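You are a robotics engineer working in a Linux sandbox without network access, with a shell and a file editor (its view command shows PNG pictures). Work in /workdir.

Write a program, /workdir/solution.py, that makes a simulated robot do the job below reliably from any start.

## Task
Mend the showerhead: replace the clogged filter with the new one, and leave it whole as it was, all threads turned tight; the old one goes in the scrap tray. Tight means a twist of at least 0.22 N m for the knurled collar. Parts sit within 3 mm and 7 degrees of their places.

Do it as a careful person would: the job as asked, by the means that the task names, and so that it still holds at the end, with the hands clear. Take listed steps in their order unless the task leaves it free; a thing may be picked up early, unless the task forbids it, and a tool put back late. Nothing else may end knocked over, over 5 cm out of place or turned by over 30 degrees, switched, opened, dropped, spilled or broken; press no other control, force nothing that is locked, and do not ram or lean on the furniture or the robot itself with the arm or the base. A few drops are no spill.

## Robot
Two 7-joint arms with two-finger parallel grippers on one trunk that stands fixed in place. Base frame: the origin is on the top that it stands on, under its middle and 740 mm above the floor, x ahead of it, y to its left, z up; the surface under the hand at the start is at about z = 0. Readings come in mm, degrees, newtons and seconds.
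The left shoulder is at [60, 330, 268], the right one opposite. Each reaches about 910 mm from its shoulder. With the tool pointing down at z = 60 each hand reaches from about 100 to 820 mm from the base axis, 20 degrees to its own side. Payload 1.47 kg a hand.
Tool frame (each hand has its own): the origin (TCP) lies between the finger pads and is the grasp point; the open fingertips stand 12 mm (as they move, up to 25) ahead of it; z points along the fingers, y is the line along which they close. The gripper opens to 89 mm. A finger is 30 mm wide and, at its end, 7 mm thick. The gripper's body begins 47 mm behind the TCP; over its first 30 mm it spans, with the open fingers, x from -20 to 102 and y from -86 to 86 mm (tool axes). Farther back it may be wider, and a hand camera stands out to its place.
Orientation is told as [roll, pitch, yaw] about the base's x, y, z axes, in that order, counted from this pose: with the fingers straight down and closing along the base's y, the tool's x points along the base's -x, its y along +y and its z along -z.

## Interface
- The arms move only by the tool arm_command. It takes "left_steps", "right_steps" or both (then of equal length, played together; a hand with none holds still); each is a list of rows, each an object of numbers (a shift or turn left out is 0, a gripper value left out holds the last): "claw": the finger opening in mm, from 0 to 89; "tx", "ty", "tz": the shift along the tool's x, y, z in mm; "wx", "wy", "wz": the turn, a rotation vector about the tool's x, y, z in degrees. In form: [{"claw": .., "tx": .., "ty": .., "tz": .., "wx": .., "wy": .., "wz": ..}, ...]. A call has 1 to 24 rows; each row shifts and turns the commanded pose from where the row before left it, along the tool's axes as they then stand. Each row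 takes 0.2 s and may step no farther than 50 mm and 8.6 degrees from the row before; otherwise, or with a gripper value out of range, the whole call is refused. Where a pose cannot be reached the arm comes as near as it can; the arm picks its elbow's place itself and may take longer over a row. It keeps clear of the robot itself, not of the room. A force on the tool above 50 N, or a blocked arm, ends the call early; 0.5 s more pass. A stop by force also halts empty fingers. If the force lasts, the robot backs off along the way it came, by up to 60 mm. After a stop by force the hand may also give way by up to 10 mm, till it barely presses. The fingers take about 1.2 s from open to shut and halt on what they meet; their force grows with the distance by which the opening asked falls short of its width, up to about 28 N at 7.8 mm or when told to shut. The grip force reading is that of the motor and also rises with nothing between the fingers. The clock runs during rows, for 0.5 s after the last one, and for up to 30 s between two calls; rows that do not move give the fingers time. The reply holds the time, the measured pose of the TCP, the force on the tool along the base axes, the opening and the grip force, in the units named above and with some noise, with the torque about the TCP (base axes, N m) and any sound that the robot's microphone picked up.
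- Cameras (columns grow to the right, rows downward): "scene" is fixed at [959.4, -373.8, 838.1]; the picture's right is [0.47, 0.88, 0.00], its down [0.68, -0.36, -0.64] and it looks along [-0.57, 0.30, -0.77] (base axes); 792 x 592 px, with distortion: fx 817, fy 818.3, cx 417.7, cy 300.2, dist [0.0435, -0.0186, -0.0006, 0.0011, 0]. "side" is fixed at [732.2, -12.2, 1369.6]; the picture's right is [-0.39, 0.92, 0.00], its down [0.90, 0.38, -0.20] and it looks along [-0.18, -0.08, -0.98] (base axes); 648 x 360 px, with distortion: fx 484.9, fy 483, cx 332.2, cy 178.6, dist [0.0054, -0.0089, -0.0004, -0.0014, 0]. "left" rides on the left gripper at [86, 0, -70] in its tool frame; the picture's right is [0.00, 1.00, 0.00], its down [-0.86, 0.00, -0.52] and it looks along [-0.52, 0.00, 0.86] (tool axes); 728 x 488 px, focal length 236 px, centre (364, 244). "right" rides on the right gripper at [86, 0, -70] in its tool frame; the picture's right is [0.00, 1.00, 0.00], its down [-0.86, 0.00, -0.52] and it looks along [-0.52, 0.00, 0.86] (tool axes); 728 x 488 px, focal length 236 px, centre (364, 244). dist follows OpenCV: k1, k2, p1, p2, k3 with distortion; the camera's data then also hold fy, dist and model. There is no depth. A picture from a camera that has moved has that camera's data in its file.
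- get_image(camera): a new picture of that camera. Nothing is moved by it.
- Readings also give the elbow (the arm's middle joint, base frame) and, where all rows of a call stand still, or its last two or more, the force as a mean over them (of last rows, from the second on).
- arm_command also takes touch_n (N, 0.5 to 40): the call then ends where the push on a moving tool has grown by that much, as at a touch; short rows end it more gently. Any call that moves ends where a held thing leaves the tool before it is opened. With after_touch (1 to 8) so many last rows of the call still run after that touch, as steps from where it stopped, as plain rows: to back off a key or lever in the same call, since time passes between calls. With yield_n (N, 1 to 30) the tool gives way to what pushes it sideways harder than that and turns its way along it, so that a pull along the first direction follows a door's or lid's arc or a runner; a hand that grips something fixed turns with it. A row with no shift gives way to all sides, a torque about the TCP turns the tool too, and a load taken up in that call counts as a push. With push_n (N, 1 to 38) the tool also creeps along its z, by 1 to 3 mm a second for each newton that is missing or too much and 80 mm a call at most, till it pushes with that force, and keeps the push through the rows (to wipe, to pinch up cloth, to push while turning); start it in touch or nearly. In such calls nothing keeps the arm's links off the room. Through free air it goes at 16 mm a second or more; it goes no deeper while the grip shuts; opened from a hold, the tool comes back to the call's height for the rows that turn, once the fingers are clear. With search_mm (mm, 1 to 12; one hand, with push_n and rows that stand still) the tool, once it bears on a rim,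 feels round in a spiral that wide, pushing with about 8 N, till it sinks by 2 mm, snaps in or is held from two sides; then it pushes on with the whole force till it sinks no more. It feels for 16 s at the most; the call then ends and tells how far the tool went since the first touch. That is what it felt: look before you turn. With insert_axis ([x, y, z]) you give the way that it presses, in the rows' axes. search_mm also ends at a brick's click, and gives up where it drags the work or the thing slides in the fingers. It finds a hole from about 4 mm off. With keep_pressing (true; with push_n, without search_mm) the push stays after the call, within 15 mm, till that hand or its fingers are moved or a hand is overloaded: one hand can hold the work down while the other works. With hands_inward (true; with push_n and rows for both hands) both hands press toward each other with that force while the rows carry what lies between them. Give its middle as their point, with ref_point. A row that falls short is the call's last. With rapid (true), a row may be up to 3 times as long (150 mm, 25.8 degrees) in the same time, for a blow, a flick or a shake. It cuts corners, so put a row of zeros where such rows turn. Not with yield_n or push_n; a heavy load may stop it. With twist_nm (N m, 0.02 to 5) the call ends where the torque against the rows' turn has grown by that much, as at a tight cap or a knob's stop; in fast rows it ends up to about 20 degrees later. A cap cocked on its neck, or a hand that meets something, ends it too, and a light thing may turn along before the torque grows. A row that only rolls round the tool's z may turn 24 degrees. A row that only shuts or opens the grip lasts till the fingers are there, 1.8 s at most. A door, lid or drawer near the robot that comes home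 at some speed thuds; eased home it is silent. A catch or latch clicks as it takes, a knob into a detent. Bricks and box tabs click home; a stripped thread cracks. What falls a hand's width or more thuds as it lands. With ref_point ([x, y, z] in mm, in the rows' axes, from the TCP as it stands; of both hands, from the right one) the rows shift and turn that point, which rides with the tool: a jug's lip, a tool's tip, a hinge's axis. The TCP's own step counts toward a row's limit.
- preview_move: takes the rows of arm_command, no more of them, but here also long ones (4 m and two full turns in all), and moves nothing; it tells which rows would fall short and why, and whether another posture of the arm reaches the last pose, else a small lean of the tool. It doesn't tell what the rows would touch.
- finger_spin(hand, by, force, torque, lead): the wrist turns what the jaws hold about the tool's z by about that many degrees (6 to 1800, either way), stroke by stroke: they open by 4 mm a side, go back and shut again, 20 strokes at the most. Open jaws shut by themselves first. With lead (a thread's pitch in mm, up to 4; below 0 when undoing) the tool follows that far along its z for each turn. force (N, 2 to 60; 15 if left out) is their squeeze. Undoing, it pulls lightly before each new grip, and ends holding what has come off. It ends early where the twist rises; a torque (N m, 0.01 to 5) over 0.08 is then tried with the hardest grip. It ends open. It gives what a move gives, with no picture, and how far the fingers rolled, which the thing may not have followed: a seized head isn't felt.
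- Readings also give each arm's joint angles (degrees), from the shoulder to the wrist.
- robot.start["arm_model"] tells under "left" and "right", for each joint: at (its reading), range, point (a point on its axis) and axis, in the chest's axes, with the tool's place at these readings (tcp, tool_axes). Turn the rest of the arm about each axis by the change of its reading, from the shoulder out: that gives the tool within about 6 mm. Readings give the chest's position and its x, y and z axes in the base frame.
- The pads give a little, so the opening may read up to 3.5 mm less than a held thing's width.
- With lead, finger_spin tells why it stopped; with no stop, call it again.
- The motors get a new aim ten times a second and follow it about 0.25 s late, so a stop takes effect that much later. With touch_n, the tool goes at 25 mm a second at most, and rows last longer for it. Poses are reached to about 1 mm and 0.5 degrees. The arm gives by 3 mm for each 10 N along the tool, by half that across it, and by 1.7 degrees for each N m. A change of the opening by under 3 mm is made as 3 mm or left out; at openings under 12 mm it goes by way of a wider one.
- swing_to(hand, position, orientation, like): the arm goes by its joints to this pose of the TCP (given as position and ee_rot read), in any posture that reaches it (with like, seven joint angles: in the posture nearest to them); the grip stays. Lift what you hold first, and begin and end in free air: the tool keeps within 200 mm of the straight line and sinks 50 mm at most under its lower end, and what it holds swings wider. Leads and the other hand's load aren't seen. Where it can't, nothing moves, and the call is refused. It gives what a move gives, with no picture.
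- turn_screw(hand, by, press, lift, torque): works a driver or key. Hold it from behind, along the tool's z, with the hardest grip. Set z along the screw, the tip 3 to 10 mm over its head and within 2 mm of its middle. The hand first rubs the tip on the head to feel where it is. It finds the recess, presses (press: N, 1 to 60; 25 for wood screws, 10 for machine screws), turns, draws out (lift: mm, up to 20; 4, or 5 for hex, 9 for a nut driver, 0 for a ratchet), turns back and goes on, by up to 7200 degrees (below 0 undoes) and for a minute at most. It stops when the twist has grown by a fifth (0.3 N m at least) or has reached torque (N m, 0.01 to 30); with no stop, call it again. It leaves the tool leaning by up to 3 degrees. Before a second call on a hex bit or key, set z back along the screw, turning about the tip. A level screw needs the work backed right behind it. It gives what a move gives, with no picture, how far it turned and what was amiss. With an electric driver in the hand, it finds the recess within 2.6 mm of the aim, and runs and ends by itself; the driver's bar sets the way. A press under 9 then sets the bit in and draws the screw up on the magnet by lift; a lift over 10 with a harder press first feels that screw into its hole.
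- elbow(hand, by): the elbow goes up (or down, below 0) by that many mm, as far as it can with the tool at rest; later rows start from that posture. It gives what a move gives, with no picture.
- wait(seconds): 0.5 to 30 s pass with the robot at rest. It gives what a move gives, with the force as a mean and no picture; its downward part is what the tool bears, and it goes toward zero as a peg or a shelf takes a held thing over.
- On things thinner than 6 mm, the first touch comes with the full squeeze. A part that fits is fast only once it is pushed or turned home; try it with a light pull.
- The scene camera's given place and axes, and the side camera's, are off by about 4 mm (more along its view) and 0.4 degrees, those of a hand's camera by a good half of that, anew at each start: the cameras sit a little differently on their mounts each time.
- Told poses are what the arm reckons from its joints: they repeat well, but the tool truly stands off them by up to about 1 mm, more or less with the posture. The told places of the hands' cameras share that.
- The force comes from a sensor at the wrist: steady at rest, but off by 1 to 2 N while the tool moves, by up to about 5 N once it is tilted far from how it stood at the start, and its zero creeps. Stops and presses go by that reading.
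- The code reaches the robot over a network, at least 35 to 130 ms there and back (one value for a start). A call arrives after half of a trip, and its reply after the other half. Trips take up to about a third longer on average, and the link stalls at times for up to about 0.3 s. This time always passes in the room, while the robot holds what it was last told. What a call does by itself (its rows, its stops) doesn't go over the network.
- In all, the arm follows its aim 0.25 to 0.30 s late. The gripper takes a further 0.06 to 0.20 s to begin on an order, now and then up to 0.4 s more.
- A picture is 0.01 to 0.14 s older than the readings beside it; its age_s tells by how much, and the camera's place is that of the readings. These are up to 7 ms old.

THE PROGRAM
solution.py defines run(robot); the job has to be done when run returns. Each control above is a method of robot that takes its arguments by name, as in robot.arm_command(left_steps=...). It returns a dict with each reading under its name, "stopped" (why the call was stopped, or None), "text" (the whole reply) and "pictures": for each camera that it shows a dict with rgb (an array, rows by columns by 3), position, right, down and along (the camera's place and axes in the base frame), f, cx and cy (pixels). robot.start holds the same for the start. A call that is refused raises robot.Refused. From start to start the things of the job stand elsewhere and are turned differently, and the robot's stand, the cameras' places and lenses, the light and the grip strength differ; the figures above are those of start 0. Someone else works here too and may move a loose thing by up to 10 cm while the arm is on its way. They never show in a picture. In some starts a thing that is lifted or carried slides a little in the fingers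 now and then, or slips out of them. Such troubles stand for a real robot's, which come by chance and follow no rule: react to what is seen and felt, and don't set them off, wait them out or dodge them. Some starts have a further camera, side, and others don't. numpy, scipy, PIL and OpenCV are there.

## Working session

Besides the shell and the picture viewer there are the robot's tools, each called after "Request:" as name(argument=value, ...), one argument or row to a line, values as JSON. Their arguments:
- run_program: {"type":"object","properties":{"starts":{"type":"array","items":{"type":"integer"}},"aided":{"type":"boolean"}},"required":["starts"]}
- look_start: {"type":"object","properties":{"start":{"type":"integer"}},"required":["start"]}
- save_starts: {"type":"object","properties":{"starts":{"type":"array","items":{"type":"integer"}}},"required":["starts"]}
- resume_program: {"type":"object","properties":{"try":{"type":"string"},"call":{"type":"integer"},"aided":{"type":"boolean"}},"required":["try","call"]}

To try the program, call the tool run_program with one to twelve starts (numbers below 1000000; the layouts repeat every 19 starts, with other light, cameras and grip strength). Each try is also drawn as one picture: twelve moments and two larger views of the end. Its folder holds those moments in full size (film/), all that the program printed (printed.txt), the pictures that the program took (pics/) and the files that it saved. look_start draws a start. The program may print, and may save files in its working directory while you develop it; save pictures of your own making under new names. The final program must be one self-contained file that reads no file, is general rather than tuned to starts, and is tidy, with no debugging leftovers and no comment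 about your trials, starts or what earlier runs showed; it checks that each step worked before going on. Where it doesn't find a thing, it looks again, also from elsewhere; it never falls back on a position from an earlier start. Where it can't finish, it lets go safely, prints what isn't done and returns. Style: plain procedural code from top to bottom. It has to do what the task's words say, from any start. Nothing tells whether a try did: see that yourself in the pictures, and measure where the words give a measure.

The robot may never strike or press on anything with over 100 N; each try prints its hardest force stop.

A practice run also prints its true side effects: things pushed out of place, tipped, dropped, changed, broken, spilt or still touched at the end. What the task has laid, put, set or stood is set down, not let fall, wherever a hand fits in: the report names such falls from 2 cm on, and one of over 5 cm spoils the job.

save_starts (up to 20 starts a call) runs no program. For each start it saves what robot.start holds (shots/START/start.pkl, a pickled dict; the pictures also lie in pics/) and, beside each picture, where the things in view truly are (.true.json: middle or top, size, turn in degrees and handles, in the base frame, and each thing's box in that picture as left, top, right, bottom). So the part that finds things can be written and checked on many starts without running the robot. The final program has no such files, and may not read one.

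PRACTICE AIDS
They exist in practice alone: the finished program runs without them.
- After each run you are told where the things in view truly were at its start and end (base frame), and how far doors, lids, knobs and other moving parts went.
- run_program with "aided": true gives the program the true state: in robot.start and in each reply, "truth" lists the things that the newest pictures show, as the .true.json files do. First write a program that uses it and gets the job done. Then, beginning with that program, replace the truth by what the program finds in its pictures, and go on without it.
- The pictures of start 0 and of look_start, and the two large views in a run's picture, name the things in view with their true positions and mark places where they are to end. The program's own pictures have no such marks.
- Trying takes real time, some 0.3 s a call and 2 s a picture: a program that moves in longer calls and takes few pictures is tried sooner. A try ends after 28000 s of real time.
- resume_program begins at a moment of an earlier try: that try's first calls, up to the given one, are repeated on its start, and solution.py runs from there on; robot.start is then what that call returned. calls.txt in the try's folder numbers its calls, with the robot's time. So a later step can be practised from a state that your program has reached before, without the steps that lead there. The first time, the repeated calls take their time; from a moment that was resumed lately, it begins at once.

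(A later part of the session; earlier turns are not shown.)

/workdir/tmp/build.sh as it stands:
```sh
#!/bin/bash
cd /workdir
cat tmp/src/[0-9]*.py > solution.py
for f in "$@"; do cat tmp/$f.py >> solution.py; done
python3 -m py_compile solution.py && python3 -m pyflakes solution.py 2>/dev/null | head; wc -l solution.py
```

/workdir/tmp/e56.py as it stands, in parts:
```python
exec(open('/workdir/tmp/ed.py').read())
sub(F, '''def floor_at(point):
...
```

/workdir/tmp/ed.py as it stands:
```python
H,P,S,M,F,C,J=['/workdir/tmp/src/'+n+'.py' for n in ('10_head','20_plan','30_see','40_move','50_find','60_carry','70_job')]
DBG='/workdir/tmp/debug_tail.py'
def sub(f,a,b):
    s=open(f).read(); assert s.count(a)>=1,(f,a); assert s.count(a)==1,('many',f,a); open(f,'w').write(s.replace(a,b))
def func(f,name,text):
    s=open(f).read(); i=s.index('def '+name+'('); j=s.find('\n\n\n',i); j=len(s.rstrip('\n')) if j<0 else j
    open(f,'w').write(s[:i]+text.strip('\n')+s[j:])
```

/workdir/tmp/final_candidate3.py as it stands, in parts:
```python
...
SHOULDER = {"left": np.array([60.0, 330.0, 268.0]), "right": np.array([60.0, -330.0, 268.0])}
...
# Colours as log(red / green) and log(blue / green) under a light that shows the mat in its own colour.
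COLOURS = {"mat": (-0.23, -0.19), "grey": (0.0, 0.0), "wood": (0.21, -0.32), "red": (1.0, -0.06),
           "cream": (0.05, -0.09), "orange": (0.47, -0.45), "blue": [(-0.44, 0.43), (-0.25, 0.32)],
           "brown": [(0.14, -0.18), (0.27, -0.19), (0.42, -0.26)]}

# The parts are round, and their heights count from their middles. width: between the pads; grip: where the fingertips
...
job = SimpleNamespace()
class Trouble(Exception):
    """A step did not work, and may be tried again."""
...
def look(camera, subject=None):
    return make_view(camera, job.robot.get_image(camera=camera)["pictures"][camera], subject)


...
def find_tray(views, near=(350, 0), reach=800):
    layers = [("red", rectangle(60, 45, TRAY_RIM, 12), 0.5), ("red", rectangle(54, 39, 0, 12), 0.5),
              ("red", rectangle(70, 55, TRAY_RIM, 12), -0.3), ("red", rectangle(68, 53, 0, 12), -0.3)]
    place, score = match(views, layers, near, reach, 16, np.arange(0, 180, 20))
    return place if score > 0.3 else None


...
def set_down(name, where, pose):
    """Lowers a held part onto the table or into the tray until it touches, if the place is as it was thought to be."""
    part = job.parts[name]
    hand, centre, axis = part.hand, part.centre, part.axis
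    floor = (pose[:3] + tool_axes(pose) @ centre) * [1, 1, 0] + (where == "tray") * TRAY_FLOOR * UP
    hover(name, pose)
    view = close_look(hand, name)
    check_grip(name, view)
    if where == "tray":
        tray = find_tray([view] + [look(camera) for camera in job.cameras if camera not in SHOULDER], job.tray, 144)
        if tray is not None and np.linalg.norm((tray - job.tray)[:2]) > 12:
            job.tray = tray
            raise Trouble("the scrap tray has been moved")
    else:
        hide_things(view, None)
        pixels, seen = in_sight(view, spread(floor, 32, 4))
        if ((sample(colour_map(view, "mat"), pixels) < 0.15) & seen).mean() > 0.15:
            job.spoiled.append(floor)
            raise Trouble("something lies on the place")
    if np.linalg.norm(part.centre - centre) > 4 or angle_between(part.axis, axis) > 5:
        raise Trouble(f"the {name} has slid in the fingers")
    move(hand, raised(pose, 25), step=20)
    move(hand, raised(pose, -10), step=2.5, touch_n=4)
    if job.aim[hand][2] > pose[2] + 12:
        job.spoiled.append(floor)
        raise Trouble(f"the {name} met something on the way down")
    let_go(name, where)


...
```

```bash
cd /workdir && python3 - <<'EOF'
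exec(open('/workdir/tmp/ed.py').read())
sub(H, '''COLOURS = {"mat": (-0.23, -0.19), "grey": (0.0, 0.0), "wood": (0.21, -0.32), "red": (1.0, -0.06),
           "cream": (0.05, -0.09), "orange": (0.47, -0.45), "blue": [(-0.44, 0.43), (-0.25, 0.32)],
           "brown": [(0.14, -0.18), (0.27, -0.19), (0.42, -0.26)]}
''', '''COLOURS = {"mat": (-0.23, -0.19), "grey": (0.0, 0.0), "wood": (0.21, -0.32), "cream": (0.05, -0.09),
           "orange": (0.47, -0.45), "blue": [(-0.44, 0.43), (-0.25, 0.32)],
           "red": [(0.55, -0.1), (1.0, -0.06), (1.6, 0.0)], "brown": [(0.14, -0.18), (0.27, -0.19), (0.42, -0.26)]}
''')
sub(C, '''        tray = find_tray([view] + [look(camera) for camera in job.cameras if camera not in SHOULDER], job.tray, 144)
        if tray is not None and np.linalg.norm((tray - job.tray)[:2]) > 12:
            job.tray = tray
            raise Trouble("the scrap tray has been moved")
''', '''        tray = find_tray([view], job.tray, 144)
        if tray is None:
            tray = find_tray([view] + [look(camera) for camera in job.cameras if camera not in SHOULDER], job.tray, 144)
        if tray is not None and np.linalg.norm((tray - job.tray)[:2]) > 12:
            job.tray = tray
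            raise Trouble("the scrap tray is not where it was expected")
''')
EOF
tmp/build.sh && diff solution.py tmp/final_candidate3.py; awk 'length>120' solution.py | wc -l; sed -n 760,975p solution.py
```

```text
1813 solution.py
24,26c24,26
< COLOURS = {"mat": (-0.23, -0.19), "grey": (0.0, 0.0), "wood": (0.21, -0.32), "cream": (0.05, -0.09),
<            "orange": (0.47, -0.45), "blue": [(-0.44, 0.43), (-0.25, 0.32)],
<            "red": [(0.55, -0.1), (1.0, -0.06), (1.6, 0.0)], "brown": [(0.14, -0.18), (0.27, -0.19), (0.42, -0.26)]}
---
> COLOURS = {"mat": (-0.23, -0.19), "grey": (0.0, 0.0), "wood": (0.21, -0.32), "red": (1.0, -0.06),
>            "cream": (0.05, -0.09), "orange": (0.47, -0.45), "blue": [(-0.44, 0.43), (-0.25, 0.32)],
>            "brown": [(0.14, -0.18), (0.27, -0.19), (0.42, -0.26)]}
1511,1513c1511
<         tray = find_tray([view], job.tray, 144)
<         if tray is None:
<             tray = find_tray([view] + [look(camera) for camera in job.cameras if camera not in SHOULDER], job.tray, 144)
---
>         tray = find_tray([view] + [look(camera) for camera in job.cameras if camera not in SHOULDER], job.tray, 144)
1516c1514
<             raise Trouble("the scrap tray is not where it was expected")
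---
>             raise Trouble("the scrap tray has been moved")
0

    def best_of(guesses):
        rated = [(scores(centres, axis, 4), centres, axis) for centres, axis in guesses]
        rated.sort(key=lambda item: -item[0].max())
        return [(centres[each.argmax()], axis) for each, centres, axis in rated]

    middle, known = part_pose(name)
    overturn = 0.3 if name == "collar" and not 0.35 < abs(unit(view.eye - middle) @ known) < 0.93 else 0.04
    ranked = best_of(guesses)
    if rough:
        ranked = best_of((spread(centre, 7.5, 1.5), way * frame_of(axis, UP) @ lean) for centre, axis in ranked[:14]
                         for lean in [UP] + tilted([10], 6) for way in (1, -1))
    fits = [refine(view, name, centre, axis, np.array(give), frame) for centre, axis in ranked[:5 + 3 * rough]]
    return max(((scores(centre[None], axis, 2)[0], centre, axis) for centre, axis in fits), key=lambda item: item[0])


# ---------------------------------------------------------------- moving the arms

def tool_pose(hand):
    """The measured pose, with its yaw counted on from the one last asked for."""
    pose = np.array([*job.reading[hand + "_position"], *job.reading[hand + "_ee_rot"]], float)
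    if hand in job.aim:
        pose[5] = job.aim[hand][5] + wrapped(pose[5] - job.aim[hand][5])
    return pose


def part_pose(name):
    """A part's middle and axis in the base frame, also while it is held."""
    part = job.parts[name]
    if part.where != "hand":
        return part.centre, part.axis
    pose = tool_pose(part.hand)
    return pose[:3] + tool_axes(pose) @ part.centre, tool_axes(pose) @ part.axis


def held_by(hand):
    return next((name for name, part in job.parts.items() if part.where == "hand" and part.hand == hand), None)


def leave(name, where):
    """Notes that a part is no longer in the hand."""
    part = job.parts[name]
    part.centre, part.axis = part_pose(name)
    part.where, part.misses, part.searches, part.fell = where, [], 0, where == "lost"


def lose(name, why):
    """Gives a part up for lost, so that it is looked for anew, and raises Trouble."""
    part = job.parts[name]
    part.where, part.misses = "lost", part.misses + [part.centre]
    raise Trouble(f"the {name} {why}")


def call(control, **arguments):
    try:
        reply = getattr(job.robot, control)(**arguments)
    except job.robot.Refused as refusal:
        raise Trouble(f"the robot refused a call: {refusal}")
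    if control != "preview_move":
        job.reading.update((key, value) for key, value in reply.items() if key.startswith(("left_", "right_")))
    return reply


def rows_along(poses):
    """Rows from pose to pose. Shifts count in tenths of a millimetre, so each row makes up for the one before it."""
    rows, place = [], poses[0][:3]
    for a, b in zip(poses, poses[1:]):
        axes = tool_axes(a)
        shift = np.round((b[:3] - place) @ axes, 1)
        place = place + axes @ shift
        step = [*shift, *Rotation.from_matrix(axes.T @ tool_axes(b)).as_rotvec(degrees=True)]
        rows.append(dict(zip(("tx", "ty", "tz", "wx", "wy", "wz"), map(float, step))))
    return rows


def check_hold(hand):
    """Raises Trouble if the part that the hand held has left it; low down, the jaws may have shut on another one."""
    name, pose = held_by(hand), tool_pose(hand)
    if name and job.reading[hand + "_width"] < job.parts[name].width - 6:
        call("wait", seconds=2)
        width = job.parts[name].width = job.reading[hand + "_width"]
        if width < 4 or lowest_finger(pose, width) < clear_height(pose) - 12:
            leave(name, "lost")
            set_jaws(hand, opening_for(name))
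            lose(name, "slipped out of the fingers")


def move(hand, *corners, claw=None, step=40, **options):
    """Sets the jaws, then goes in straight lines through the corners. True if a touch or twist, as asked, ended it."""
    corners = np.array([job.aim[hand], *corners], float)
    corners[:, 5] = np.unwrap(corners[:, 5], period=360)
    poses = np.vstack([corners[0], between(corners, step, 8.2)])
    for first in range(0, len(poses) - 1, 23):
        path = poses[first:first + 24]
        rows = ([{"claw": float(claw)}] if claw and not first else []) + rows_along(path)
        reply = call("arm_command", **{hand + "_steps": rows}, **options)
        stopped, short = reply["stopped"] or "", any("out of reach" in key for key in reply)
        job.aim[hand] = path[-1]
        if "row's line" in stopped:
            line = np.vstack([path[0], between(path, 0.2, 0.2)])
            job.aim[hand] = line[np.argmin(np.linalg.norm(line - tool_pose(hand), axis=1))]
        elif stopped or short:
            job.aim[hand] = tool_pose(hand)
        check_hold(hand)
        if "was asked" in stopped or "amount asked" in stopped:
            return True
        if stopped or short:
            raise Trouble(f"the {hand} arm was held up: {stopped or 'out of reach'}")
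    return False


def set_jaws(hand, opening):
    call("arm_command", **{hand + "_steps": [{"claw": float(opening)}]})
    return job.reading[hand + "_width"]


def raise_elbow(hand):
    """Puts the elbow up, where the routes take it to be, if it has strayed."""
    if np.linalg.norm(job.reading[hand + "_elbow"] - arm_model(hand, job.aim[hand][None])[0][0, 0, :3]) > 70:
        call("elbow", hand=hand, by=200)
        job.aim[hand] = tool_pose(hand)
        check_hold(hand)


def objection(hand, route):
    """What the robot has against a route, if anything."""
    dense = np.vstack([route[0], between(route, 10, 4)])
    some = dense[np.unique(np.linspace(0, len(dense) - 1, 25).round().astype(int))]
    text = call("preview_move", **{hand + "_steps": rows_along(some)})["text"]
    return "" if "every row is in reach" in text else text


def follow(hand, route):
    """Takes a route through free air, with a short halt at each corner."""
    corners = [route[0]] + [b for a, b in zip(route, route[1:]) if abs(b - a).max() > 0.01]
    step = 25 if held_by(hand) else 40
    move(hand, *between(np.repeat(corners, 2, axis=0), step - 0.1, 8)[len(corners) > 1:], step=step)
    job.aim[hand] = job.aim[hand] + 0.4 * (tool_pose(hand) - job.aim[hand])


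def lookouts(hand, target):
    """Poses high over the table with the hand's camera toward a point, and what speaks against each."""
    places = spread(SHOULDER[hand] * [1, 1, 0], 650, 50)
    places = places[map_at(job.inside, places) > -40]
    poses = np.vstack([poses_at(places + z * UP, 0, bearing(target - places)) for z in (340, 420)])
    costs = pose_costs(hand, poses, 89) + np.linalg.norm(poses[:, :3] - job.aim[hand][:3], axis=1) / 150
    costs += np.clip(360 - np.linalg.norm((poses[:, :3] - SHOULDER[hand])[:, :2], axis=1), 0, None) / 25
    costs += np.clip(60 - np.sign(SHOULDER[hand][1]) * poses[:, 1], 0, None) / 25
    return poses[costs < BLOCKED], costs[costs < BLOCKED]


def make_way(hand, path):
    """Takes the idle hand away from a path of the other one, if there is a way."""
    raise_elbow(hand)
    poses, costs = lookouts(hand, job.head if job.head is not None else path[-1][:3])
    gaps = arm_gaps(OTHER[hand], path, poses)
    costs = costs + np.clip(200 - gaps, 0, None) / 20 + BLOCKED * (gaps < 30)
    for _ in range(6):
        if costs.min(initial=BLOCKED) < BLOCKED:
            pose = poses[costs.argmin()]
            for route in plan_routes(hand, pose, job.reading[hand + "_width"], mind_other=True)[:2]:
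                if not objection(hand, route):
                    return follow(hand, route)
            costs += 20 * (np.linalg.norm((poses - pose)[:, :2], axis=1) < 120)


def travel(hand, goal, then=None):
    """Takes the hand to a pose in free air by a clear route; the other arm makes way, also for the pose after it."""
    raise_elbow(hand)
    name, load, then = held_by(hand), None, goal if then is None else then
    if name:
        load = job.parts[name].centre + body_points(name, job.parts[name].axis)
    for route in plan_routes(hand, goal, job.reading[hand + "_width"], load)[:4]:
        onward = route + [np.r_[then[:5], route[-1][5]]]
        path, against = between(onward, 50, 25), objection(hand, onward)
        if "other arm" in against or arm_gaps(hand, path, job.aim[OTHER[hand]])[0] < 20:
            make_way(OTHER[hand], path)
            against = objection(hand, onward)
        if not against:
            follow(hand, route)
            return raise_elbow(hand)
    job.unreached[hand].append(then)
    raise Trouble(f"the {hand} hand finds no way to {goal.round()}")


def look_toward(hand, target):
    """Takes the hand to a high place from which its camera sees a point well; it stays put if there is none."""
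    poses, costs = lookouts(hand, target)
    costs += abs(np.linalg.norm((poses[:, :3] - target)[:, :2], axis=1) - 180) / 40
    costs += np.clip(60 - arm_gaps(OTHER[hand], job.aim[OTHER[hand]], poses), 0, None) / 10
    for i in np.argsort(costs)[:3]:
        try:
            return travel(hand, poses[i])
        except Trouble:
            continue


def rise(hand):
    """Takes the hand straight up until it and what it holds are clear of the parts."""
    pose = job.aim[hand]
    lowest = lowest_finger(pose, job.reading[hand + "_width"])
    if held_by(hand):
        centre, axis = part_pose(held_by(hand))
        lowest = min(lowest, centre[2] - support(held_by(hand), axis))
    if lowest < clear_height(pose):
        move(hand, raised(pose, clear_height(pose) - lowest), step=15)


# ---------------------------------------------------------------- finding things

def look_around(subject=None):
    views = [look(camera, subject) for camera in job.cameras]
    map_table(views)
    return views
```

```bash
cd /workdir && sed -n 1045,1268p solution.py
```

```text
    return resting_poses(name, centre, reach, 2), leaning


def sight(name, hand, reach, least=0.3):
    """Measures a part in a close picture, as at rest or else as lying crooked; it is lost if it scores below least.

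    A small reach only refines its pose.
    """
    part, view = job.parts[name], close_look(hand, name)
    view.wary, on_head = least > 0.3, part.where == "head"
    wide = on_head or reach > 8
    if on_head:
        guesses, crooked = poses_on_head(name)
    elif wide:
        guesses, crooked = poses_on_table(name, reach)
    else:
        guesses = [(spread(part.centre, reach, 1), way * part.axis) for way in (1, -1)]
    score, centre, axis = best_fit(view, name, guesses, (3, 3, 0.4, 1, 1, 6), near=None if wide else part.centre)
    if wide and score < (0.8 if on_head else 0.65):
        other = best_fit(view, name, crooked + guesses, (4, 4, 4, 8, 8, 8), rough=score < 0.45 and "filter" in name)
        lead, floor = (0.17, 0.4) if not on_head else (0.25, 0.6) if "filter" in name else (0.1, 0.4)
        if other[0] > max(score + lead, floor):
            score, centre, axis = other
    if score < least:
        if wide:
            lose(name, "is not where it was expected")
        return
    part.centre, part.axis = centre, -axis if name == "disc" and axis[2] < 0 else axis
    if not on_head:
        part.where = floor_at(centre)[0]


def likely_places(view, name, near, count):
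    """The places of the table where this picture shows most of a part's colour, those near a point first."""
    shape = SHAPES[name]
    cue = cv2.GaussianBlur(top_view([view], shape.colour, 0.6 * shape.height, (250, 0), 950)[1], (0, 0), 10 / CELL)
    cue *= (job.inside > 0) & (stand_heights() < 60)
    if near is not None:
        cue /= 1 + (np.linalg.norm(job.cells - near[:2], axis=-1) / 350) ** 2
    peaks = (cue >= grown(cue, 28)) & (cue > 0.03)
    return [np.r_[place, 0] for place in job.cells[peaks][np.argsort(-cue[peaks])[:count]]]


def spot_part(name, views, near):
    """The place where the pictures together show a part best: (score, centre, axis).

    From afar it does not show which end of a standing part is up, so it is taken to be the right way up.
    """
    part, found = job.parts[name], [(0, None, None)]
    for view in views:
        for place in likely_places(view, name, near, 5):
            guesses = resting_poses(name, place, 21, 3)
            scores = [part_scores(view, name, centres, axis, 6) for centres, axis in guesses]
            best = np.argmax([s.max() for s in scores])
            centre, axis = guesses[best][0][scores[best].argmax()], guesses[best][1]
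            if scores[best].max() > 0.2:
                axis = UP if axis[2] < -0.9 else axis
                misses = sum(np.linalg.norm(centre - miss) < 20 for miss in part.misses)
                each = [part_scores(other, name, spread(centre, 12, 2), axis).max() for other in views
                        if in_sight(other, spread(centre, 10, 10))[1].mean() > 0.7]
                found.append((sum(each) / (len(each) + 0.5) * 0.7 ** misses, centre, axis))
    return max(found, key=lambda item: item[0])


def screened(name, hand, poses):
    """Whether anything stands between a part and the hand's camera, at each pose."""
    part = job.parts[name]
    eyes = poses[:, :3] + tool_axes(poses) @ job.mount[hand][0]
    rays = part.centre + (eyes - part.centre)[:, None] * np.linspace(0.2, 0.9, 12)[:, None]
    return (map_at(height_map(10, (name, part.where)), rays) > rays[..., 2]).any(1)


def inspect(name, least):
    """Whether a part shows, to a hand that goes close above it, at the place where it is taken to be."""
    part, yaws, options = job.parts[name], np.arange(0, 360, 20), []
    for hand in [job.hand] if part.where == "head" else SHOULDER:
        for ahead, up in ((0, 25), (0, 80), (60, 50)):
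            poses = poses_at(part.centre + ahead * heading(yaws), 0, yaws)
            poses[:, 2] = clear_height(poses) + up
            costs = pose_costs(hand, poses, 76) + (ahead + up) / 10 + 2 * (hand != job.hand)
            costs += abs(wrapped(yaws - job.aim[hand][5] - 100 * (part.searches - 1))) / 60
            costs += 12 * screened(name, hand, poses)
            if part.where != "head" and clear_height(part.centre) > 100:
                costs += abs(wrapped(yaws - bearing(job.head - part.centre))) / 30
            options.append((costs.min(), hand, poses[costs.argmin()]))
    _, hand, pose = min(options, key=lambda option: option[0])
    misses = part.misses + [part.centre]
    try:
        set_jaws(hand, 76)
        travel(hand, pose)
        sight(name, hand, 24, least)
    except Trouble:
        part.where, part.misses = "lost", misses
    return part.where != "lost"


def uncover(name):
    """Puts elsewhere a loose part that lies near where a lost one was missed: it may hide it, or be in the way."""
    misses = np.array(job.parts[name].misses)[:, :2]
    for other, part in job.parts.items():
        if part.where == "table" and np.linalg.norm(misses - part.centre[:2], axis=1).min() < 80:
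            job.spoiled.append(part.centre)
            pick(other, "table")
            return bring(other, "table")


def search(name):
    """Looks for a lost part, on the showerhead and on the table, from new places each time, until it shows."""
    part = job.parts[name]
    near = part.misses[0] if part.misses else None
    replaced = name == "old filter" and job.parts["new filter"].where == "head"
    while part.searches < 12:
        attempt, part.searches = part.searches, part.searches + 1
        if attempt % 4 < 2 and part.misses and not replaced and np.linalg.norm((near - job.head)[:2]) < 150:
            part.where, part.centre, part.axis = "head", seat_of(name), UP
            if inspect(name, 0.6 if name == "collar" and attempt % 4 == 0 else 0.42):
                return
        if attempt % 3 == 2 and part.misses:
            uncover(name)
        for hand in SHOULDER if attempt else ():
            look_toward(hand, somewhere(job.head if near is None else near, 60 * attempt))
        score, centre, axis = spot_part(name, look_around(name), near)
        if score > (0.22 if part.misses or attempt > 2 else 0.3):
            part.where, part.centre, part.axis = floor_at(centre)[0], centre, axis
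            if not part.misses or inspect(name, 0.45 if attempt < 6 else 0.35):
                return map_obstacles()
    raise GiveUp(f"the {name} was not found")


def check_grip(name, view):
    """Measures how a part sits in the fingers, where it may have slid or turned. False if it does not show there."""
    part = job.parts[name]
    centre, axis, across = view.tcp + view.tool @ part.centre, view.tool @ part.axis, view.tool[:, 1]
    ray = unit(centre - view.eye)
    places = np.vstack([spread(centre - drop * UP, 1, 0.5, view.tool.T[:2]) for drop in np.arange(-2, 12, 0.7)])
    sunk = best_fit(view, name, [(places, axis)], (1, 2, 3, 0.1, 0.1, 0.1), view.tool, centre)
    places = centre + np.outer(np.arange(-16, 16.1, 0.8), np.cross(ray, across))
    places = np.vstack([places + depth * ray for depth in range(-15, 16, 3)])
    axes = Rotation.from_rotvec(np.outer(np.arange(-48, 49, 4), across), degrees=True).apply(axis)
    turned = best_fit(view, name, [(places, a) for a in axes], (3, 2, 3, 0.1, 5, 0.1), view.tool, centre)
    score, centre, axis = turned if turned[0] > sunk[0] + 0.04 else sunk
    if score > 0.35:
        part.centre, part.axis = (centre - view.tcp) @ view.tool, squared_up(name, axis @ view.tool)
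    return score > 0.35


def agreed_solution(terms, measured):
    """Solves the equations of several measurements, without the one that disagrees if one does: (misfit, solution)."""
    fits = []
    for left_out in range(len(terms), -1, -1):
        a, b = (np.concatenate(rows[:left_out] + rows[left_out + 1:]) for rows in (terms, measured))
        solution = np.linalg.lstsq(a, b, rcond=None)[0]
        fits.append((max(abs(a @ solution - b).max(), 0.6), solution))
    return min(fits, key=lambda fit: fit[0])


def calibrate():
    """Measures the showerhead's axis from several sides, and with it where the working hand's camera truly sits."""
    hand, terms, measured, views = job.hand, [], [], []
    set_jaws(hand, 76)
    for z, yaw in [(160, job.view_yaws[0])] + [(120, yaw) for yaw in np.linspace(*job.view_yaws, 4)]:
        pose = poses_at(job.head + z * UP, 0, yaw)[0]
        if not views:
            travel(hand, pose)
        elif move(hand, raised(pose, job.aim[hand][2] - z), pose, step=10, touch_n=8):
            raise Trouble("the fingers met something at the showerhead")
        views.append(close_look(hand, "face"))
        guesses = [(spread(seat_of("face") + off * UP, 18, 1.5), UP) for off in range(-6, 9, 2)]
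        score, centre, _ = best_fit(views[-1], "face", guesses, (4, 4, 4, 0.1, 0.1, 0.1))
        if score < 0.35:
            raise Trouble("the spray face does not show from close by")
        terms.append(np.c_[np.eye(3)[:, :2], -views[-1].tool])
        measured.append(centre - SHAPES["face"].seat * UP)
        job.head = centre * [1, 1, 0]
    misfit, (x, y, *error) = agreed_solution(terms[1:], measured[1:])
    if misfit > 1 and job.doubt < 1:
        raise Trouble("the views of the spray face do not agree")
    job.head, job.mount[hand] = np.array([x, y, 0]), (job.mount[hand][0] + error, job.mount[hand][1])
    for name, part in job.parts.items():
        if part.where == "head":
            part.centre = seat_of(name)
    rise(hand)
    map_table(views)
    map_obstacles()


# ---------------------------------------------------------------- picking up and putting down

def grip_width(name):
    """A part's width between the pads: across its axis, or along it if it is taken by its ends."""
    return SHAPES[name].height if job.parts[name].by_ends else SHAPES[name].width


def opening_for(name):
    return grip_width(name) + 19


def squared_up(name, axis):
    """A part's axis, in the tool's axes, as the shut jaws set it."""
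    return unit(axis * ([0, 1, 0] if job.parts[name].by_ends else [1, 0, 1]))


def way_down_costs(hand, poses, name, where, width=None):
    """What speaks against going straight down to each pose with the jaws open for a part, and not astride the tray."""
    width = width or opening_for(name)
    above = raised(poses, np.maximum(clear_height(poses) - lowest_finger(poses, width), 75))
    costs = np.maximum(pose_costs(hand, poses, width, (name, where)), pose_costs(hand, above, width))
    for side in (1, -1):
        tips = poses[:, :3] + tool_axes(poses) @ [0, side * width / 2, fingertip(width)]
        costs[over_tray(tips) != (where == "tray")] = BLOCKED
    for pose in job.unreached[hand]:
        alike = np.exp(-(wrapped(poses[:, 5] - pose[5]) / 60) ** 2 - ((poses[:, 4] - pose[4]) / 15) ** 2)
        costs += (np.linalg.norm((poses - pose)[:, :2], axis=1) < 60) * (5 + 15 * alike)
    whim = job.doubt * (1 + np.cos(np.radians(poses[:, 5] + 7 * poses[:, 4] + 97 * job.doubt)))
    return costs + abs(poses[:, 4]) / 6 + whim


def grasp_poses(name, pitches, yaws):
    """Poses in which the jaws take a part; one that leans or lies decides the yaw."""
    part, width = job.parts[name], grip_width(name)
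    if abs(part.axis[2]) < 0.97:
        yaws = yaws + wrapped(2 * (bearing(part.axis) + 90 * part.by_ends - yaws)) / 2
    poses = poses_at(part.centre, pitches, yaws)
    standing = abs(part.axis[2]) > 0.7
```

```bash
cd /workdir && sed -n 1346,1484p solution.py
```

```text
def choose_grasp(name, goal, hands):
    """The grasp from which a part best gets on toward its goal: (cost, hand, pose)."""
    part, options = job.parts[name], []
    for hand in hands:
        for pitch in (0, 15, -15, 30, -30, 45, -40, 55):
            poses = grasp_poses(name, pitch, part.yaw + np.arange(-180, 180, 15))
            costs = way_down_costs(hand, poses, name, part.where) + 2 * (hand != job.hand)
            edge_on = abs(tool_axes(poses) @ unit(job.mount[hand][0] - 15 * UP) @ part.axis) < 0.4
            costs += abs(wrapped(poses[:, 5] - part.yaw)) / 40 + 12 * edge_on * ("filter" not in name)
            costs += 8 * screened(name, hand, raised(poses, 65))
            sides = np.sign(np.round(heading(poses[:, 5]) @ part.axis / 0.4))
            for side in np.unique(sides):
                i = np.argmin(costs + BLOCKED * (sides != side))
                options.append((costs[i], hand, poses[i]))
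    best = (BLOCKED, None, None)
    for cost, hand, pose in sorted(options, key=lambda option: option[0]):
        if cost >= best[0]:
            break
        axes = tool_axes(pose)
        cost += choose_setting(name, hand, (part.centre - pose[:3]) @ axes, part.axis @ axes, goal, pose[5])[0]
        if cost < best[0]:
            best = cost, hand, pose
    return best


def confirm(name, hand, reach):
    """Measures a part anew, and raises Trouble if it lies too differently for the grasp that was chosen.

    After some tries it no longer minds which end is which: that shows for sure once the part stands.
    """
    part = job.parts[name]
    centre, axis = part.centre, part.axis
    sight(name, hand, reach)
    turned = angle_between(part.axis, axis)
    if np.linalg.norm(part.centre - centre) > 15 or turned > 25 and (turned < 155 or job.doubt < 1):
        raise Trouble(f"the {name} lies otherwise than was thought")


def loose_grips(name, opening):
    """Poses of any yaw and pitch in which jaws of this opening just go around a part and get some hold of it."""
    part, points = job.parts[name], body_points(name, job.parts[name].axis)
    yaws, pitches, along = job.dice.uniform((0, -55, -1), (360, 75, 1), (2000, 3)).T
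    along *= np.maximum((heading(yaws) @ points.T).max(1) - 10, 0)
    poses = poses_at(part.centre + along[:, None] * heading(yaws), pitches, yaws)
    corner = np.c_[-15 * np.clip(pitches / 45, -1, 1), 0 * yaws, 0 * yaws + fingertip(opening)]
    poses[:, :3] -= (tool_axes(poses) @ corner[..., None])[..., 0]
    poses[:, 2] += part.centre[2] + max(-7, points[:, 2].min() + 1) - lowest_finger(poses, opening)
    return poses[abs(opening - 16 - np.ptp(heading(yaws + 90) @ points.T, axis=1)) < 7]


def choose_slide(name):
    """How best to slide a part toward more room: (hand, opening, first pose, last pose), or None."""
    part, options = job.parts[name], [(BLOCKED / 2, None)]
    ways = np.vstack([ring(30), ring(60), ring(100)])[:, None] * np.linspace(0, 1, 4)[:, None]
    room = room_at(part.centre + ways, name)
    gains = np.minimum(room[:, -1], 90) - room[0, 0]
    useful = (gains > 5) & (room.min(1) >= min(room[0, 0], SHAPES[name].radius))
    for hand, opening in product(SHOULDER, (48, 60, 72, 84)):
        poses = loose_grips(name, opening)
        if len(poses) and useful.any():
            poses = poses[np.argsort(way_down_costs(hand, poses, name, part.where, opening))[:12]]
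            paths = poses[:, None, None] + np.pad(ways[useful], ((0, 0), (0, 0), (0, 3)))
            costs = way_down_costs(hand, paths.reshape(-1, 6), name, part.where, opening).reshape(paths.shape[:-1])
            costs = costs.max(-1) - gains[useful] / 3
            path = paths[np.unravel_index(costs.argmin(), costs.shape)]
            options.append((costs.min(), (hand, opening, path[0], path[-1])))
    return min(options, key=lambda option: option[0])[1]


def pull_out(name):
    """Slides a part that cannot be taken where it lies out into the open. False if that does not work."""
    part, shape, slide = job.parts[name], SHAPES[name], choose_slide(name)
    if slide is None:
        return False
    hand, opening, pose, end = slide
    set_jaws(hand, opening)
    travel(hand, raised(pose, max(clear_height(pose) - lowest_finger(pose, opening), 40)), pose)
    if move(hand, pose, step=5, touch_n=5):
        move(hand, raised(job.aim[hand], 1))
    gripped = set_jaws(hand, 0) > min(shape.width, shape.height) - 6
    if gripped:
        move(hand, raised(job.aim[hand], 3), raised(end, 3), end, step=5, touch_n=10)
        part.centre = part.centre + (job.aim[hand] - pose)[:3]
    set_jaws(hand, opening)
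    rise(hand)
    if gripped:
        inspect(name, 0.3)
    return gripped


def pick(name, goal):
    """Takes a part: looks at it from above, goes down around it, looks again, shuts the jaws and lifts it.

    A part that lies where the hand has no room across it is taken by its ends, only to be laid somewhere else.
    """
    part = job.parts[name]
    part.by_ends = False
    _, hand, pose = choose_grasp(name, goal, [job.hand] if part.where == "head" else SHOULDER)
    if hand is None and abs(part.axis[2]) < 0.4:
        part.by_ends = True
        _, hand, pose = choose_grasp(name, goal, SHOULDER)
    opening = opening_for(name)
    if hand is None:
        map_table([look(camera) for camera in job.cameras])
        map_obstacles()
        part.fell &= part.where != "tray"
        if part.misses and part.where != "head" and pull_out(name):
            raise Trouble(f"the {name} lay too cramped to be taken")
        lose(name, "cannot be taken where it seems to be")
    set_jaws(hand, opening)
    travel(hand, raised(pose, max(clear_height(pose) - lowest_finger(pose, opening), 40)), pose)
    confirm(name, hand, 24)
    for _ in range(3):
        pose = grasp_poses(name, pose[4], pose[5:])[0]
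        if job.aim[hand][2] > pose[2] + 20:
            move(hand, raised(pose, job.aim[hand][2] - pose[2]))
        if move(hand, pose, step=5, touch_n=5):
            if job.aim[hand][2] > pose[2] + 3:
                raise Trouble(f"the fingers met something on the way to the {name}")
            move(hand, raised(job.aim[hand], 1))
        if part.where != "head":
            confirm(name, hand, 8)
        if np.linalg.norm((grasp_poses(name, pose[4], pose[5:])[0] - tool_pose(hand))[:2]) < 2.5:
            break
    else:
        raise Trouble(f"the {name} does not stay between the jaws")
    pose = tool_pose(hand)
    centre, axis = (part.centre - pose[:3]) @ tool_axes(pose), part.axis @ tool_axes(pose)
    width = set_jaws(hand, 0)
    if not -4 < width - grip_width(name) < 7:
        set_jaws(hand, opening)
        lose(name, "was not between the jaws")
    part.where, part.hand, part.width, part.yaw = "hand", hand, width, pose[5]
    part.centre, part.axis = centre * [1, 0, 1], squared_up(name, axis)
    rise(hand)


def let_go(name, where):
    """Opens the jaws, looks whether the part has stayed, and takes the hand up."""
```

Request:
run_program(
  starts=[500,501,502,503,504,505,506,507,508,509,510,511],
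)

```text
start 500: the program ran to its end; ended at 585 s after 299 calls; force stops 0; side effects: none; picture: runs/064_start500/film.png
truly, at the start (base frame, mm): new filter middle [221.0, 326.0, 30.0], turned -173.0 degrees; spray face middle [175.0, 0.0, 96.0], turned -90.0 degrees; knurled collar middle [175.0, 0.0, 79.0], turned -90.0 degrees; scrap tray top [91.0, -195.0, 4.0], turned -107.0 degrees; leaflet middle [463.0, 129.0, 133.0], turned -75.0 degrees; tape measure middle [545.0, -280.0, 33.0], turned -3.0 degrees
truly, at the end (base frame, mm): spray face middle [175.0, -1.0, 96.0], turned -88.0 degrees; knurled collar middle [175.0, 0.0, 79.0], turned 25.0 degrees; clogged filter middle [101.0, -172.0, 34.0], turned 30.0 degrees; scrap tray top [91.0, -195.0, 4.0], turned -107.0 degrees; leaflet middle [463.0, 129.0, 133.0], turned -75.0 degrees; tape measure middle [545.0, -280.0, 33.0], turned -3.0 degrees
The collar is tightened with 0.42 N m.
The new filter is in, the showerhead is whole and tight, and the clogged filter is in the scrap tray.

start 501: the program ran to its end; ended at 566 s after 306 calls; force stops 0; side effects: none; picture: runs/064_start501/film.png
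truly, at the start (base frame, mm): new filter middle [227.0, -132.0, 30.0], turned -139.0 degrees; spray face middle [500.0, -75.0, 96.0], turned 0.0 degrees; knurled collar middle [500.0, -75.0, 79.0], turned 0.0 degrees; scrap tray top [696.0, -61.0, 4.0], turned 12.0 degrees; leaflet middle [394.0, 130.0, 133.0], turned -1.0 degrees
truly, at the end (base frame, mm): spray face middle [500.0, -75.0, 96.0], turned 0.0 degrees; knurled collar middle [500.0, -75.0, 79.0], turned 110.0 degrees; clogged filter middle [697.0, -58.0, 34.0], turned 0.0 degrees; scrap tray top [696.0, -61.0, 4.0], turned 12.0 degrees; leaflet middle [394.0, 130.0, 133.0], turned -1.0 degrees; scrap tray middle [696.0, -61.0, 14.0], turned 12.0 degrees
Trouble: the disc slipped out of the fingers.
The collar is tightened with 0.44 N m.
The new filter is in, the showerhead is whole and tight, and the clogged filter is in the scrap tray.

start 502: the program ran to its end; ended at 770 s after 389 calls; force stops 0; side effects: none; picture: runs/064_start502/film.png
truly, at the start (base frame, mm): new filter middle [216.0, -322.0, 30.0], turned 167.0 degrees; spray face middle [75.0, -100.0, 96.0], turned 90.0 degrees; knurled collar middle [75.0, -100.0, 79.0], turned 90.0 degrees; scrap tray top [196.0, 97.0, 4.0], turned 86.0 degrees; scrap tray middle [196.0, 97.0, 14.0], turned 86.0 degrees
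truly, at the end (base frame, mm): spray face middle [75.0, -101.0, 96.0], turned -33.0 degrees; knurled collar middle [75.0, -100.0, 79.0], turned 22.0 degrees; clogged filter middle [195.0, 94.0, 34.0], turned 96.0 degrees; scrap tray top [196.0, 97.0, 4.0], turned 86.0 degrees; scrap tray middle [196.0, 97.0, 14.0], turned 86.0 degrees
Trouble: the new filter is not where it was expected.
Trouble: the left hand finds no way to [ 43. -68. 192.   0.   0. 135.].
The collar is tightened with 0.69 N m.
The new filter is in, the showerhead is whole and tight, and the clogged filter is in the scrap tray.

start 503: the program ran to its end; ended at 568 s after 297 calls; force stops 0; side effects: none; picture: runs/064_start503/film.png
truly, at the start (base frame, mm): new filter middle [458.0, 262.0, 30.0], turned 102.0 degrees; spray face middle [301.0, 194.0, 96.0], turned -135.0 degrees; knurled collar middle [301.0, 194.0, 79.0], turned -135.0 degrees; scrap tray top [153.0, 94.0, 4.0], turned -165.0 degrees; leaflet middle [468.0, 9.0, 133.0], turned -145.0 degrees; scrap tray middle [153.0, 94.0, 14.0], turned -165.0 degrees; tape measure middle [364.0, -265.0, 33.0], turned -48.0 degrees
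truly, at the end (base frame, mm): spray face middle [301.0, 195.0, 96.0], turned -136.0 degrees; knurled collar middle [301.0, 194.0, 79.0], turned -21.0 degrees; clogged filter middle [154.0, 96.0, 34.0], turned -135.0 degrees; scrap tray top [153.0, 94.0, 4.0], turned -165.0 degrees; leaflet middle [468.0, 9.0, 133.0], turned -145.0 degrees; tape measure middle [364.0, -265.0, 33.0], turned -48.0 degrees; scrap tray middle [153.0, 94.0, 14.0], turned -165.0 degrees
truly, parts that move: small spray bottle trigger turns from 0 (shut) to 20 (open) degrees: -0 at the start, -0 to -0 on the way, -0 at the end
The collar is tightened with 0.63 N m.
The new filter is in, the showerhead is whole and tight, and the clogged filter is in the scrap tray.

start 504: the program ran to its end; ended at 434 s after 249 calls; force stops 0; side effects: none; picture: runs/064_start504/film.png
truly, at the start (base frame, mm): new filter middle [194.0, -194.0, 30.0], turned -49.0 degrees; spray face middle [400.0, -75.0, 96.0], turned 0.0 degrees; knurled collar middle [400.0, -75.0, 79.0], turned 0.0 degrees; scrap tray top [649.0, -135.0, 4.0], turned -5.0 degrees; leaflet middle [347.0, 99.0, 133.0], turned -2.0 degrees
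truly, at the end (base frame, mm): new filter middle [147.0, -261.0, 30.0], turned -52.0 degrees; diffuser disc middle [256.0, -99.0, 5.0], turned -3.0 degrees; spray face middle [376.0, -194.0, 15.0], turned 0.0 degrees; knurled collar middle [496.0, -171.0, 10.0], turned 115.0 degrees; clogged filter middle [651.0, -138.0, 34.0], turned 0.0 degrees; scrap tray top [649.0, -135.0, 4.0], turned -5.0 degrees; tape measure middle [681.0, 295.0, 33.0], turned 87.0 degrees; leaflet middle [347.0, 99.0, 133.0], turned -2.0 degrees; small spray bottle trigger middle [911.0, 345.0, 180.0], turned to -0.0 degrees (shut 0.0, open 20.0); small spray bottle middle [940.0, 335.0, 112.0], turned -20.0 degrees; scrap tray middle [649.0, -135.0, 14.0], turned -5.0 degrees
truly, parts that move: small spray bottle trigger turns from 0 (shut) to 20 (open) degrees: -0 at the start, -0 to -0 on the way, -0 at the end
Trouble: the new filter is not where it was expected.
Stopped: the new filter was not found. Not done: putting the showerhead together with the new filter; getting the clogged filter into the scrap tray.

start 505: the program ran to its end; ended at 560 s after 293 calls; force stops 0; side effects: none; picture: runs/064_start505/film.png
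truly, at the start (base frame, mm): new filter middle [319.0, 69.0, 30.0], turned -45.0 degrees; spray face middle [225.0, 0.0, 96.0], turned -90.0 degrees; knurled collar middle [225.0, 0.0, 79.0], turned -90.0 degrees; scrap tray top [88.0, -162.0, 4.0], turned -123.0 degrees; leaflet middle [532.0, 22.0, 133.0], turned -84.0 degrees
truly, at the end (base frame, mm): spray face middle [224.0, 0.0, 96.0], turned -90.0 degrees; knurled collar middle [225.0, 0.0, 79.0], turned 20.0 degrees; clogged filter middle [101.0, -145.0, 34.0], turned -90.0 degrees; scrap tray top [88.0, -162.0, 4.0], turned -123.0 degrees; leaflet middle [532.0, 22.0, 133.0], turned -84.0 degrees; small spray bottle trigger middle [645.0, -511.0, 180.0], turned to -0.0 degrees (shut 0.0, open 20.0); tape measure middle [595.0, -280.0, 33.0], turned -3.0 degrees
truly, parts that move: small spray bottle trigger turns from 0 (shut) to 20 (open) degrees: -0 at the start, -0 to -0 on the way, -0 at the end
The collar is tightened with 0.46 N m.
The new filter is in, the showerhead is whole and tight, and the clogged filter is in the scrap tray.

start 506: the program ran to its end; ended at 565 s after 302 calls; force stops 0; side effects: none; picture: runs/064_start506/film.png
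truly, at the start (base frame, mm): new filter middle [367.0, 342.0, 30.0], turned -140.0 degrees; spray face middle [301.0, 194.0, 96.0], turned -135.0 degrees; knurled collar middle [301.0, 194.0, 79.0], turned -135.0 degrees; scrap tray top [132.0, 78.0, 4.0], turned -137.0 degrees; leaflet middle [485.0, 61.0, 133.0], turned -140.0 degrees; scrap tray middle [132.0, 78.0, 14.0], turned -137.0 degrees; tape measure middle [364.0, -265.0, 33.0], turned -48.0 degrees
truly, at the end (base frame, mm): spray face middle [301.0, 195.0, 96.0], turned -132.0 degrees; knurled collar middle [301.0, 194.0, 79.0], turned -27.0 degrees; clogged filter middle [132.0, 76.0, 34.0], turned -135.0 degrees; scrap tray top [132.0, 78.0, 4.0], turned -137.0 degrees; leaflet middle [485.0, 61.0, 133.0], turned -140.0 degrees; tape measure middle [364.0, -265.0, 33.0], turned -48.0 degrees; scrap tray middle [132.0, 78.0, 14.0], turned -137.0 degrees
The collar is tightened with 0.67 N m.
The new filter is in, the showerhead is whole and tight, and the clogged filter is in the scrap tray.

start 507: the program ran to its end; ended at 575 s after 309 calls; force stops 0; side effects: none; picture: runs/064_start507/film.png
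truly, at the start (base frame, mm): new filter middle [167.0, -162.0, 30.0], turned -67.0 degrees; spray face middle [500.0, -75.0, 96.0], turned 0.0 degrees; knurled collar middle [500.0, -75.0, 79.0], turned 0.0 degrees; scrap tray top [751.0, -78.0, 4.0], turned 20.0 degrees; leaflet middle [457.0, 165.0, 133.0], turned 13.0 degrees
truly, at the end (base frame, mm): spray face middle [501.0, -75.0, 96.0], turned 0.0 degrees; knurled collar middle [500.0, -75.0, 79.0], turned 115.0 degrees; clogged filter middle [758.0, -78.0, 34.0], turned -3.0 degrees; scrap tray top [751.0, -78.0, 4.0], turned 20.0 degrees; leaflet middle [457.0, 165.0, 133.0], turned 13.0 degrees; scrap tray middle [751.0, -78.0, 14.0], turned 20.0 degrees
Trouble: the old filter has slid in the fingers.
The collar is tightened with 0.44 N m.
The new filter is in, the showerhead is whole and tight, and the clogged filter is in the scrap tray.

start 508: the program ran to its end; ended at 548 s after 287 calls; force stops 0; side effects: none; picture: runs/064_start508/film.png
truly, at the start (base frame, mm): new filter middle [272.0, 133.0, 30.0], turned -155.0 degrees; spray face middle [175.0, 50.0, 96.0], turned -90.0 degrees; knurled collar middle [175.0, 50.0, 79.0], turned -90.0 degrees; scrap tray top [172.0, -130.0, 4.0], turned -58.0 degrees; leaflet middle [492.0, 64.0, 133.0], turned -89.0 degrees; tape measure middle [545.0, -230.0, 33.0], turned -3.0 degrees; scrap tray middle [172.0, -130.0, 14.0], turned -58.0 degrees; small spray bottle trigger middle [596.0, -461.0, 180.0], turned to -0.0 degrees (shut 0.0, open 20.0)
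truly, at the end (base frame, mm): spray face middle [176.0, 50.0, 96.0], turned -110.0 degrees; knurled collar middle [175.0, 50.0, 79.0], turned -5.0 degrees; clogged filter middle [172.0, -130.0, 34.0], turned -90.0 degrees; scrap tray top [172.0, -130.0, 4.0], turned -58.0 degrees; leaflet middle [492.0, 64.0, 133.0], turned -89.0 degrees; scrap tray middle [172.0, -130.0, 14.0], turned -58.0 degrees; tape measure middle [545.0, -230.0, 33.0], turned -3.0 degrees
truly, parts that move: small spray bottle trigger turns from 0 (shut) to 20 (open) degrees: -0 at the start, -0 to -0 on the way, -0 at the end
The collar is tightened with 0.45 N m.
The new filter is in, the showerhead is whole and tight, and the clogged filter is in the scrap tray.

start 509: the program ran to its end; ended at 586 s after 304 calls; force stops 0; side effects: none; picture: runs/064_start509/film.png
truly, at the start (base frame, mm): new filter middle [94.0, -16.0, 30.0], turned 52.0 degrees; spray face middle [275.0, -250.0, 96.0], turned -90.0 degrees; knurled collar middle [275.0, -250.0, 79.0], turned -90.0 degrees; scrap tray top [237.0, -547.0, 4.0], turned -103.0 degrees; leaflet middle [573.0, -241.0, 133.0], turned -91.0 degrees; scrap tray middle [237.0, -547.0, 14.0], turned -103.0 degrees; tape measure middle [645.0, -530.0, 33.0], turned -3.0 degrees
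truly, at the end (base frame, mm): spray face middle [276.0, -250.0, 96.0], turned -90.0 degrees; knurled collar middle [275.0, -250.0, 79.0], turned 23.0 degrees; clogged filter middle [237.0, -547.0, 34.0], turned -90.0 degrees; scrap tray top [237.0, -547.0, 4.0], turned -103.0 degrees; leaflet middle [573.0, -241.0, 133.0], turned -91.0 degrees
The collar is tightened with 0.56 N m.
The new filter is in, the showerhead is whole and tight, and the clogged filter is in the scrap tray.

start 510: the program ran to its end; ended at 533 s after 278 calls; force stops 0; side effects: none; picture: runs/064_start510/film.png
truly, at the start (base frame, mm): new filter middle [355.0, -132.0, 30.0], turned -26.0 degrees; spray face middle [550.0, -25.0, 96.0], turned 0.0 degrees; knurled collar middle [550.0, -25.0, 79.0], turned 0.0 degrees; scrap tray top [820.0, 81.0, 4.0], turned 8.0 degrees; leaflet middle [475.0, 190.0, 133.0], turned 17.0 degrees
truly, at the end (base frame, mm): spray face middle [550.0, -25.0, 96.0], turned -7.0 degrees; knurled collar middle [550.0, -25.0, 79.0], turned 102.0 degrees; clogged filter middle [818.0, 80.0, 34.0], turned 21.0 degrees; scrap tray top [820.0, 81.0, 4.0], turned 8.0 degrees; leaflet middle [475.0, 190.0, 133.0], turned 17.0 degrees
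truly, parts that move: small spray bottle trigger turns from 0 (shut) to 20 (open) degrees: -0 at the start, -0 to -0 on the way, -0 at the end
The collar is tightened with 0.73 N m.
The new filter is in, the showerhead is whole and tight, and the clogged filter is in the scrap tray.

start 511: the program ran to its end; ended at 559 s after 293 calls; force stops 0; side effects: none; picture: runs/064_start511/film.png
truly, at the start (base frame, mm): new filter middle [26.0, 92.0, 30.0], turned 103.0 degrees; spray face middle [175.0, 150.0, 96.0], turned -90.0 degrees; knurled collar middle [175.0, 150.0, 79.0], turned -90.0 degrees; scrap tray top [143.0, -60.0, 4.0], turned -72.0 degrees; leaflet middle [495.0, 202.0, 133.0], turned -83.0 degrees; scrap tray middle [143.0, -60.0, 14.0], turned -72.0 degrees
truly, at the end (base frame, mm): spray face middle [175.0, 151.0, 96.0], turned -90.0 degrees; knurled collar middle [175.0, 150.0, 79.0], turned 22.0 degrees; clogged filter middle [144.0, -60.0, 34.0], turned -90.0 degrees; scrap tray top [143.0, -60.0, 4.0], turned -72.0 degrees; scrap tray middle [143.0, -60.0, 14.0], turned -72.0 degrees; leaflet middle [495.0, 202.0, 133.0], turned -83.0 degrees; tape measure middle [545.0, -130.0, 33.0], turned -3.0 degrees
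The collar is tightened with 0.58 N m.
The new filter is in, the showerhead is whole and tight, and the clogged filter is in the scrap tray.
```

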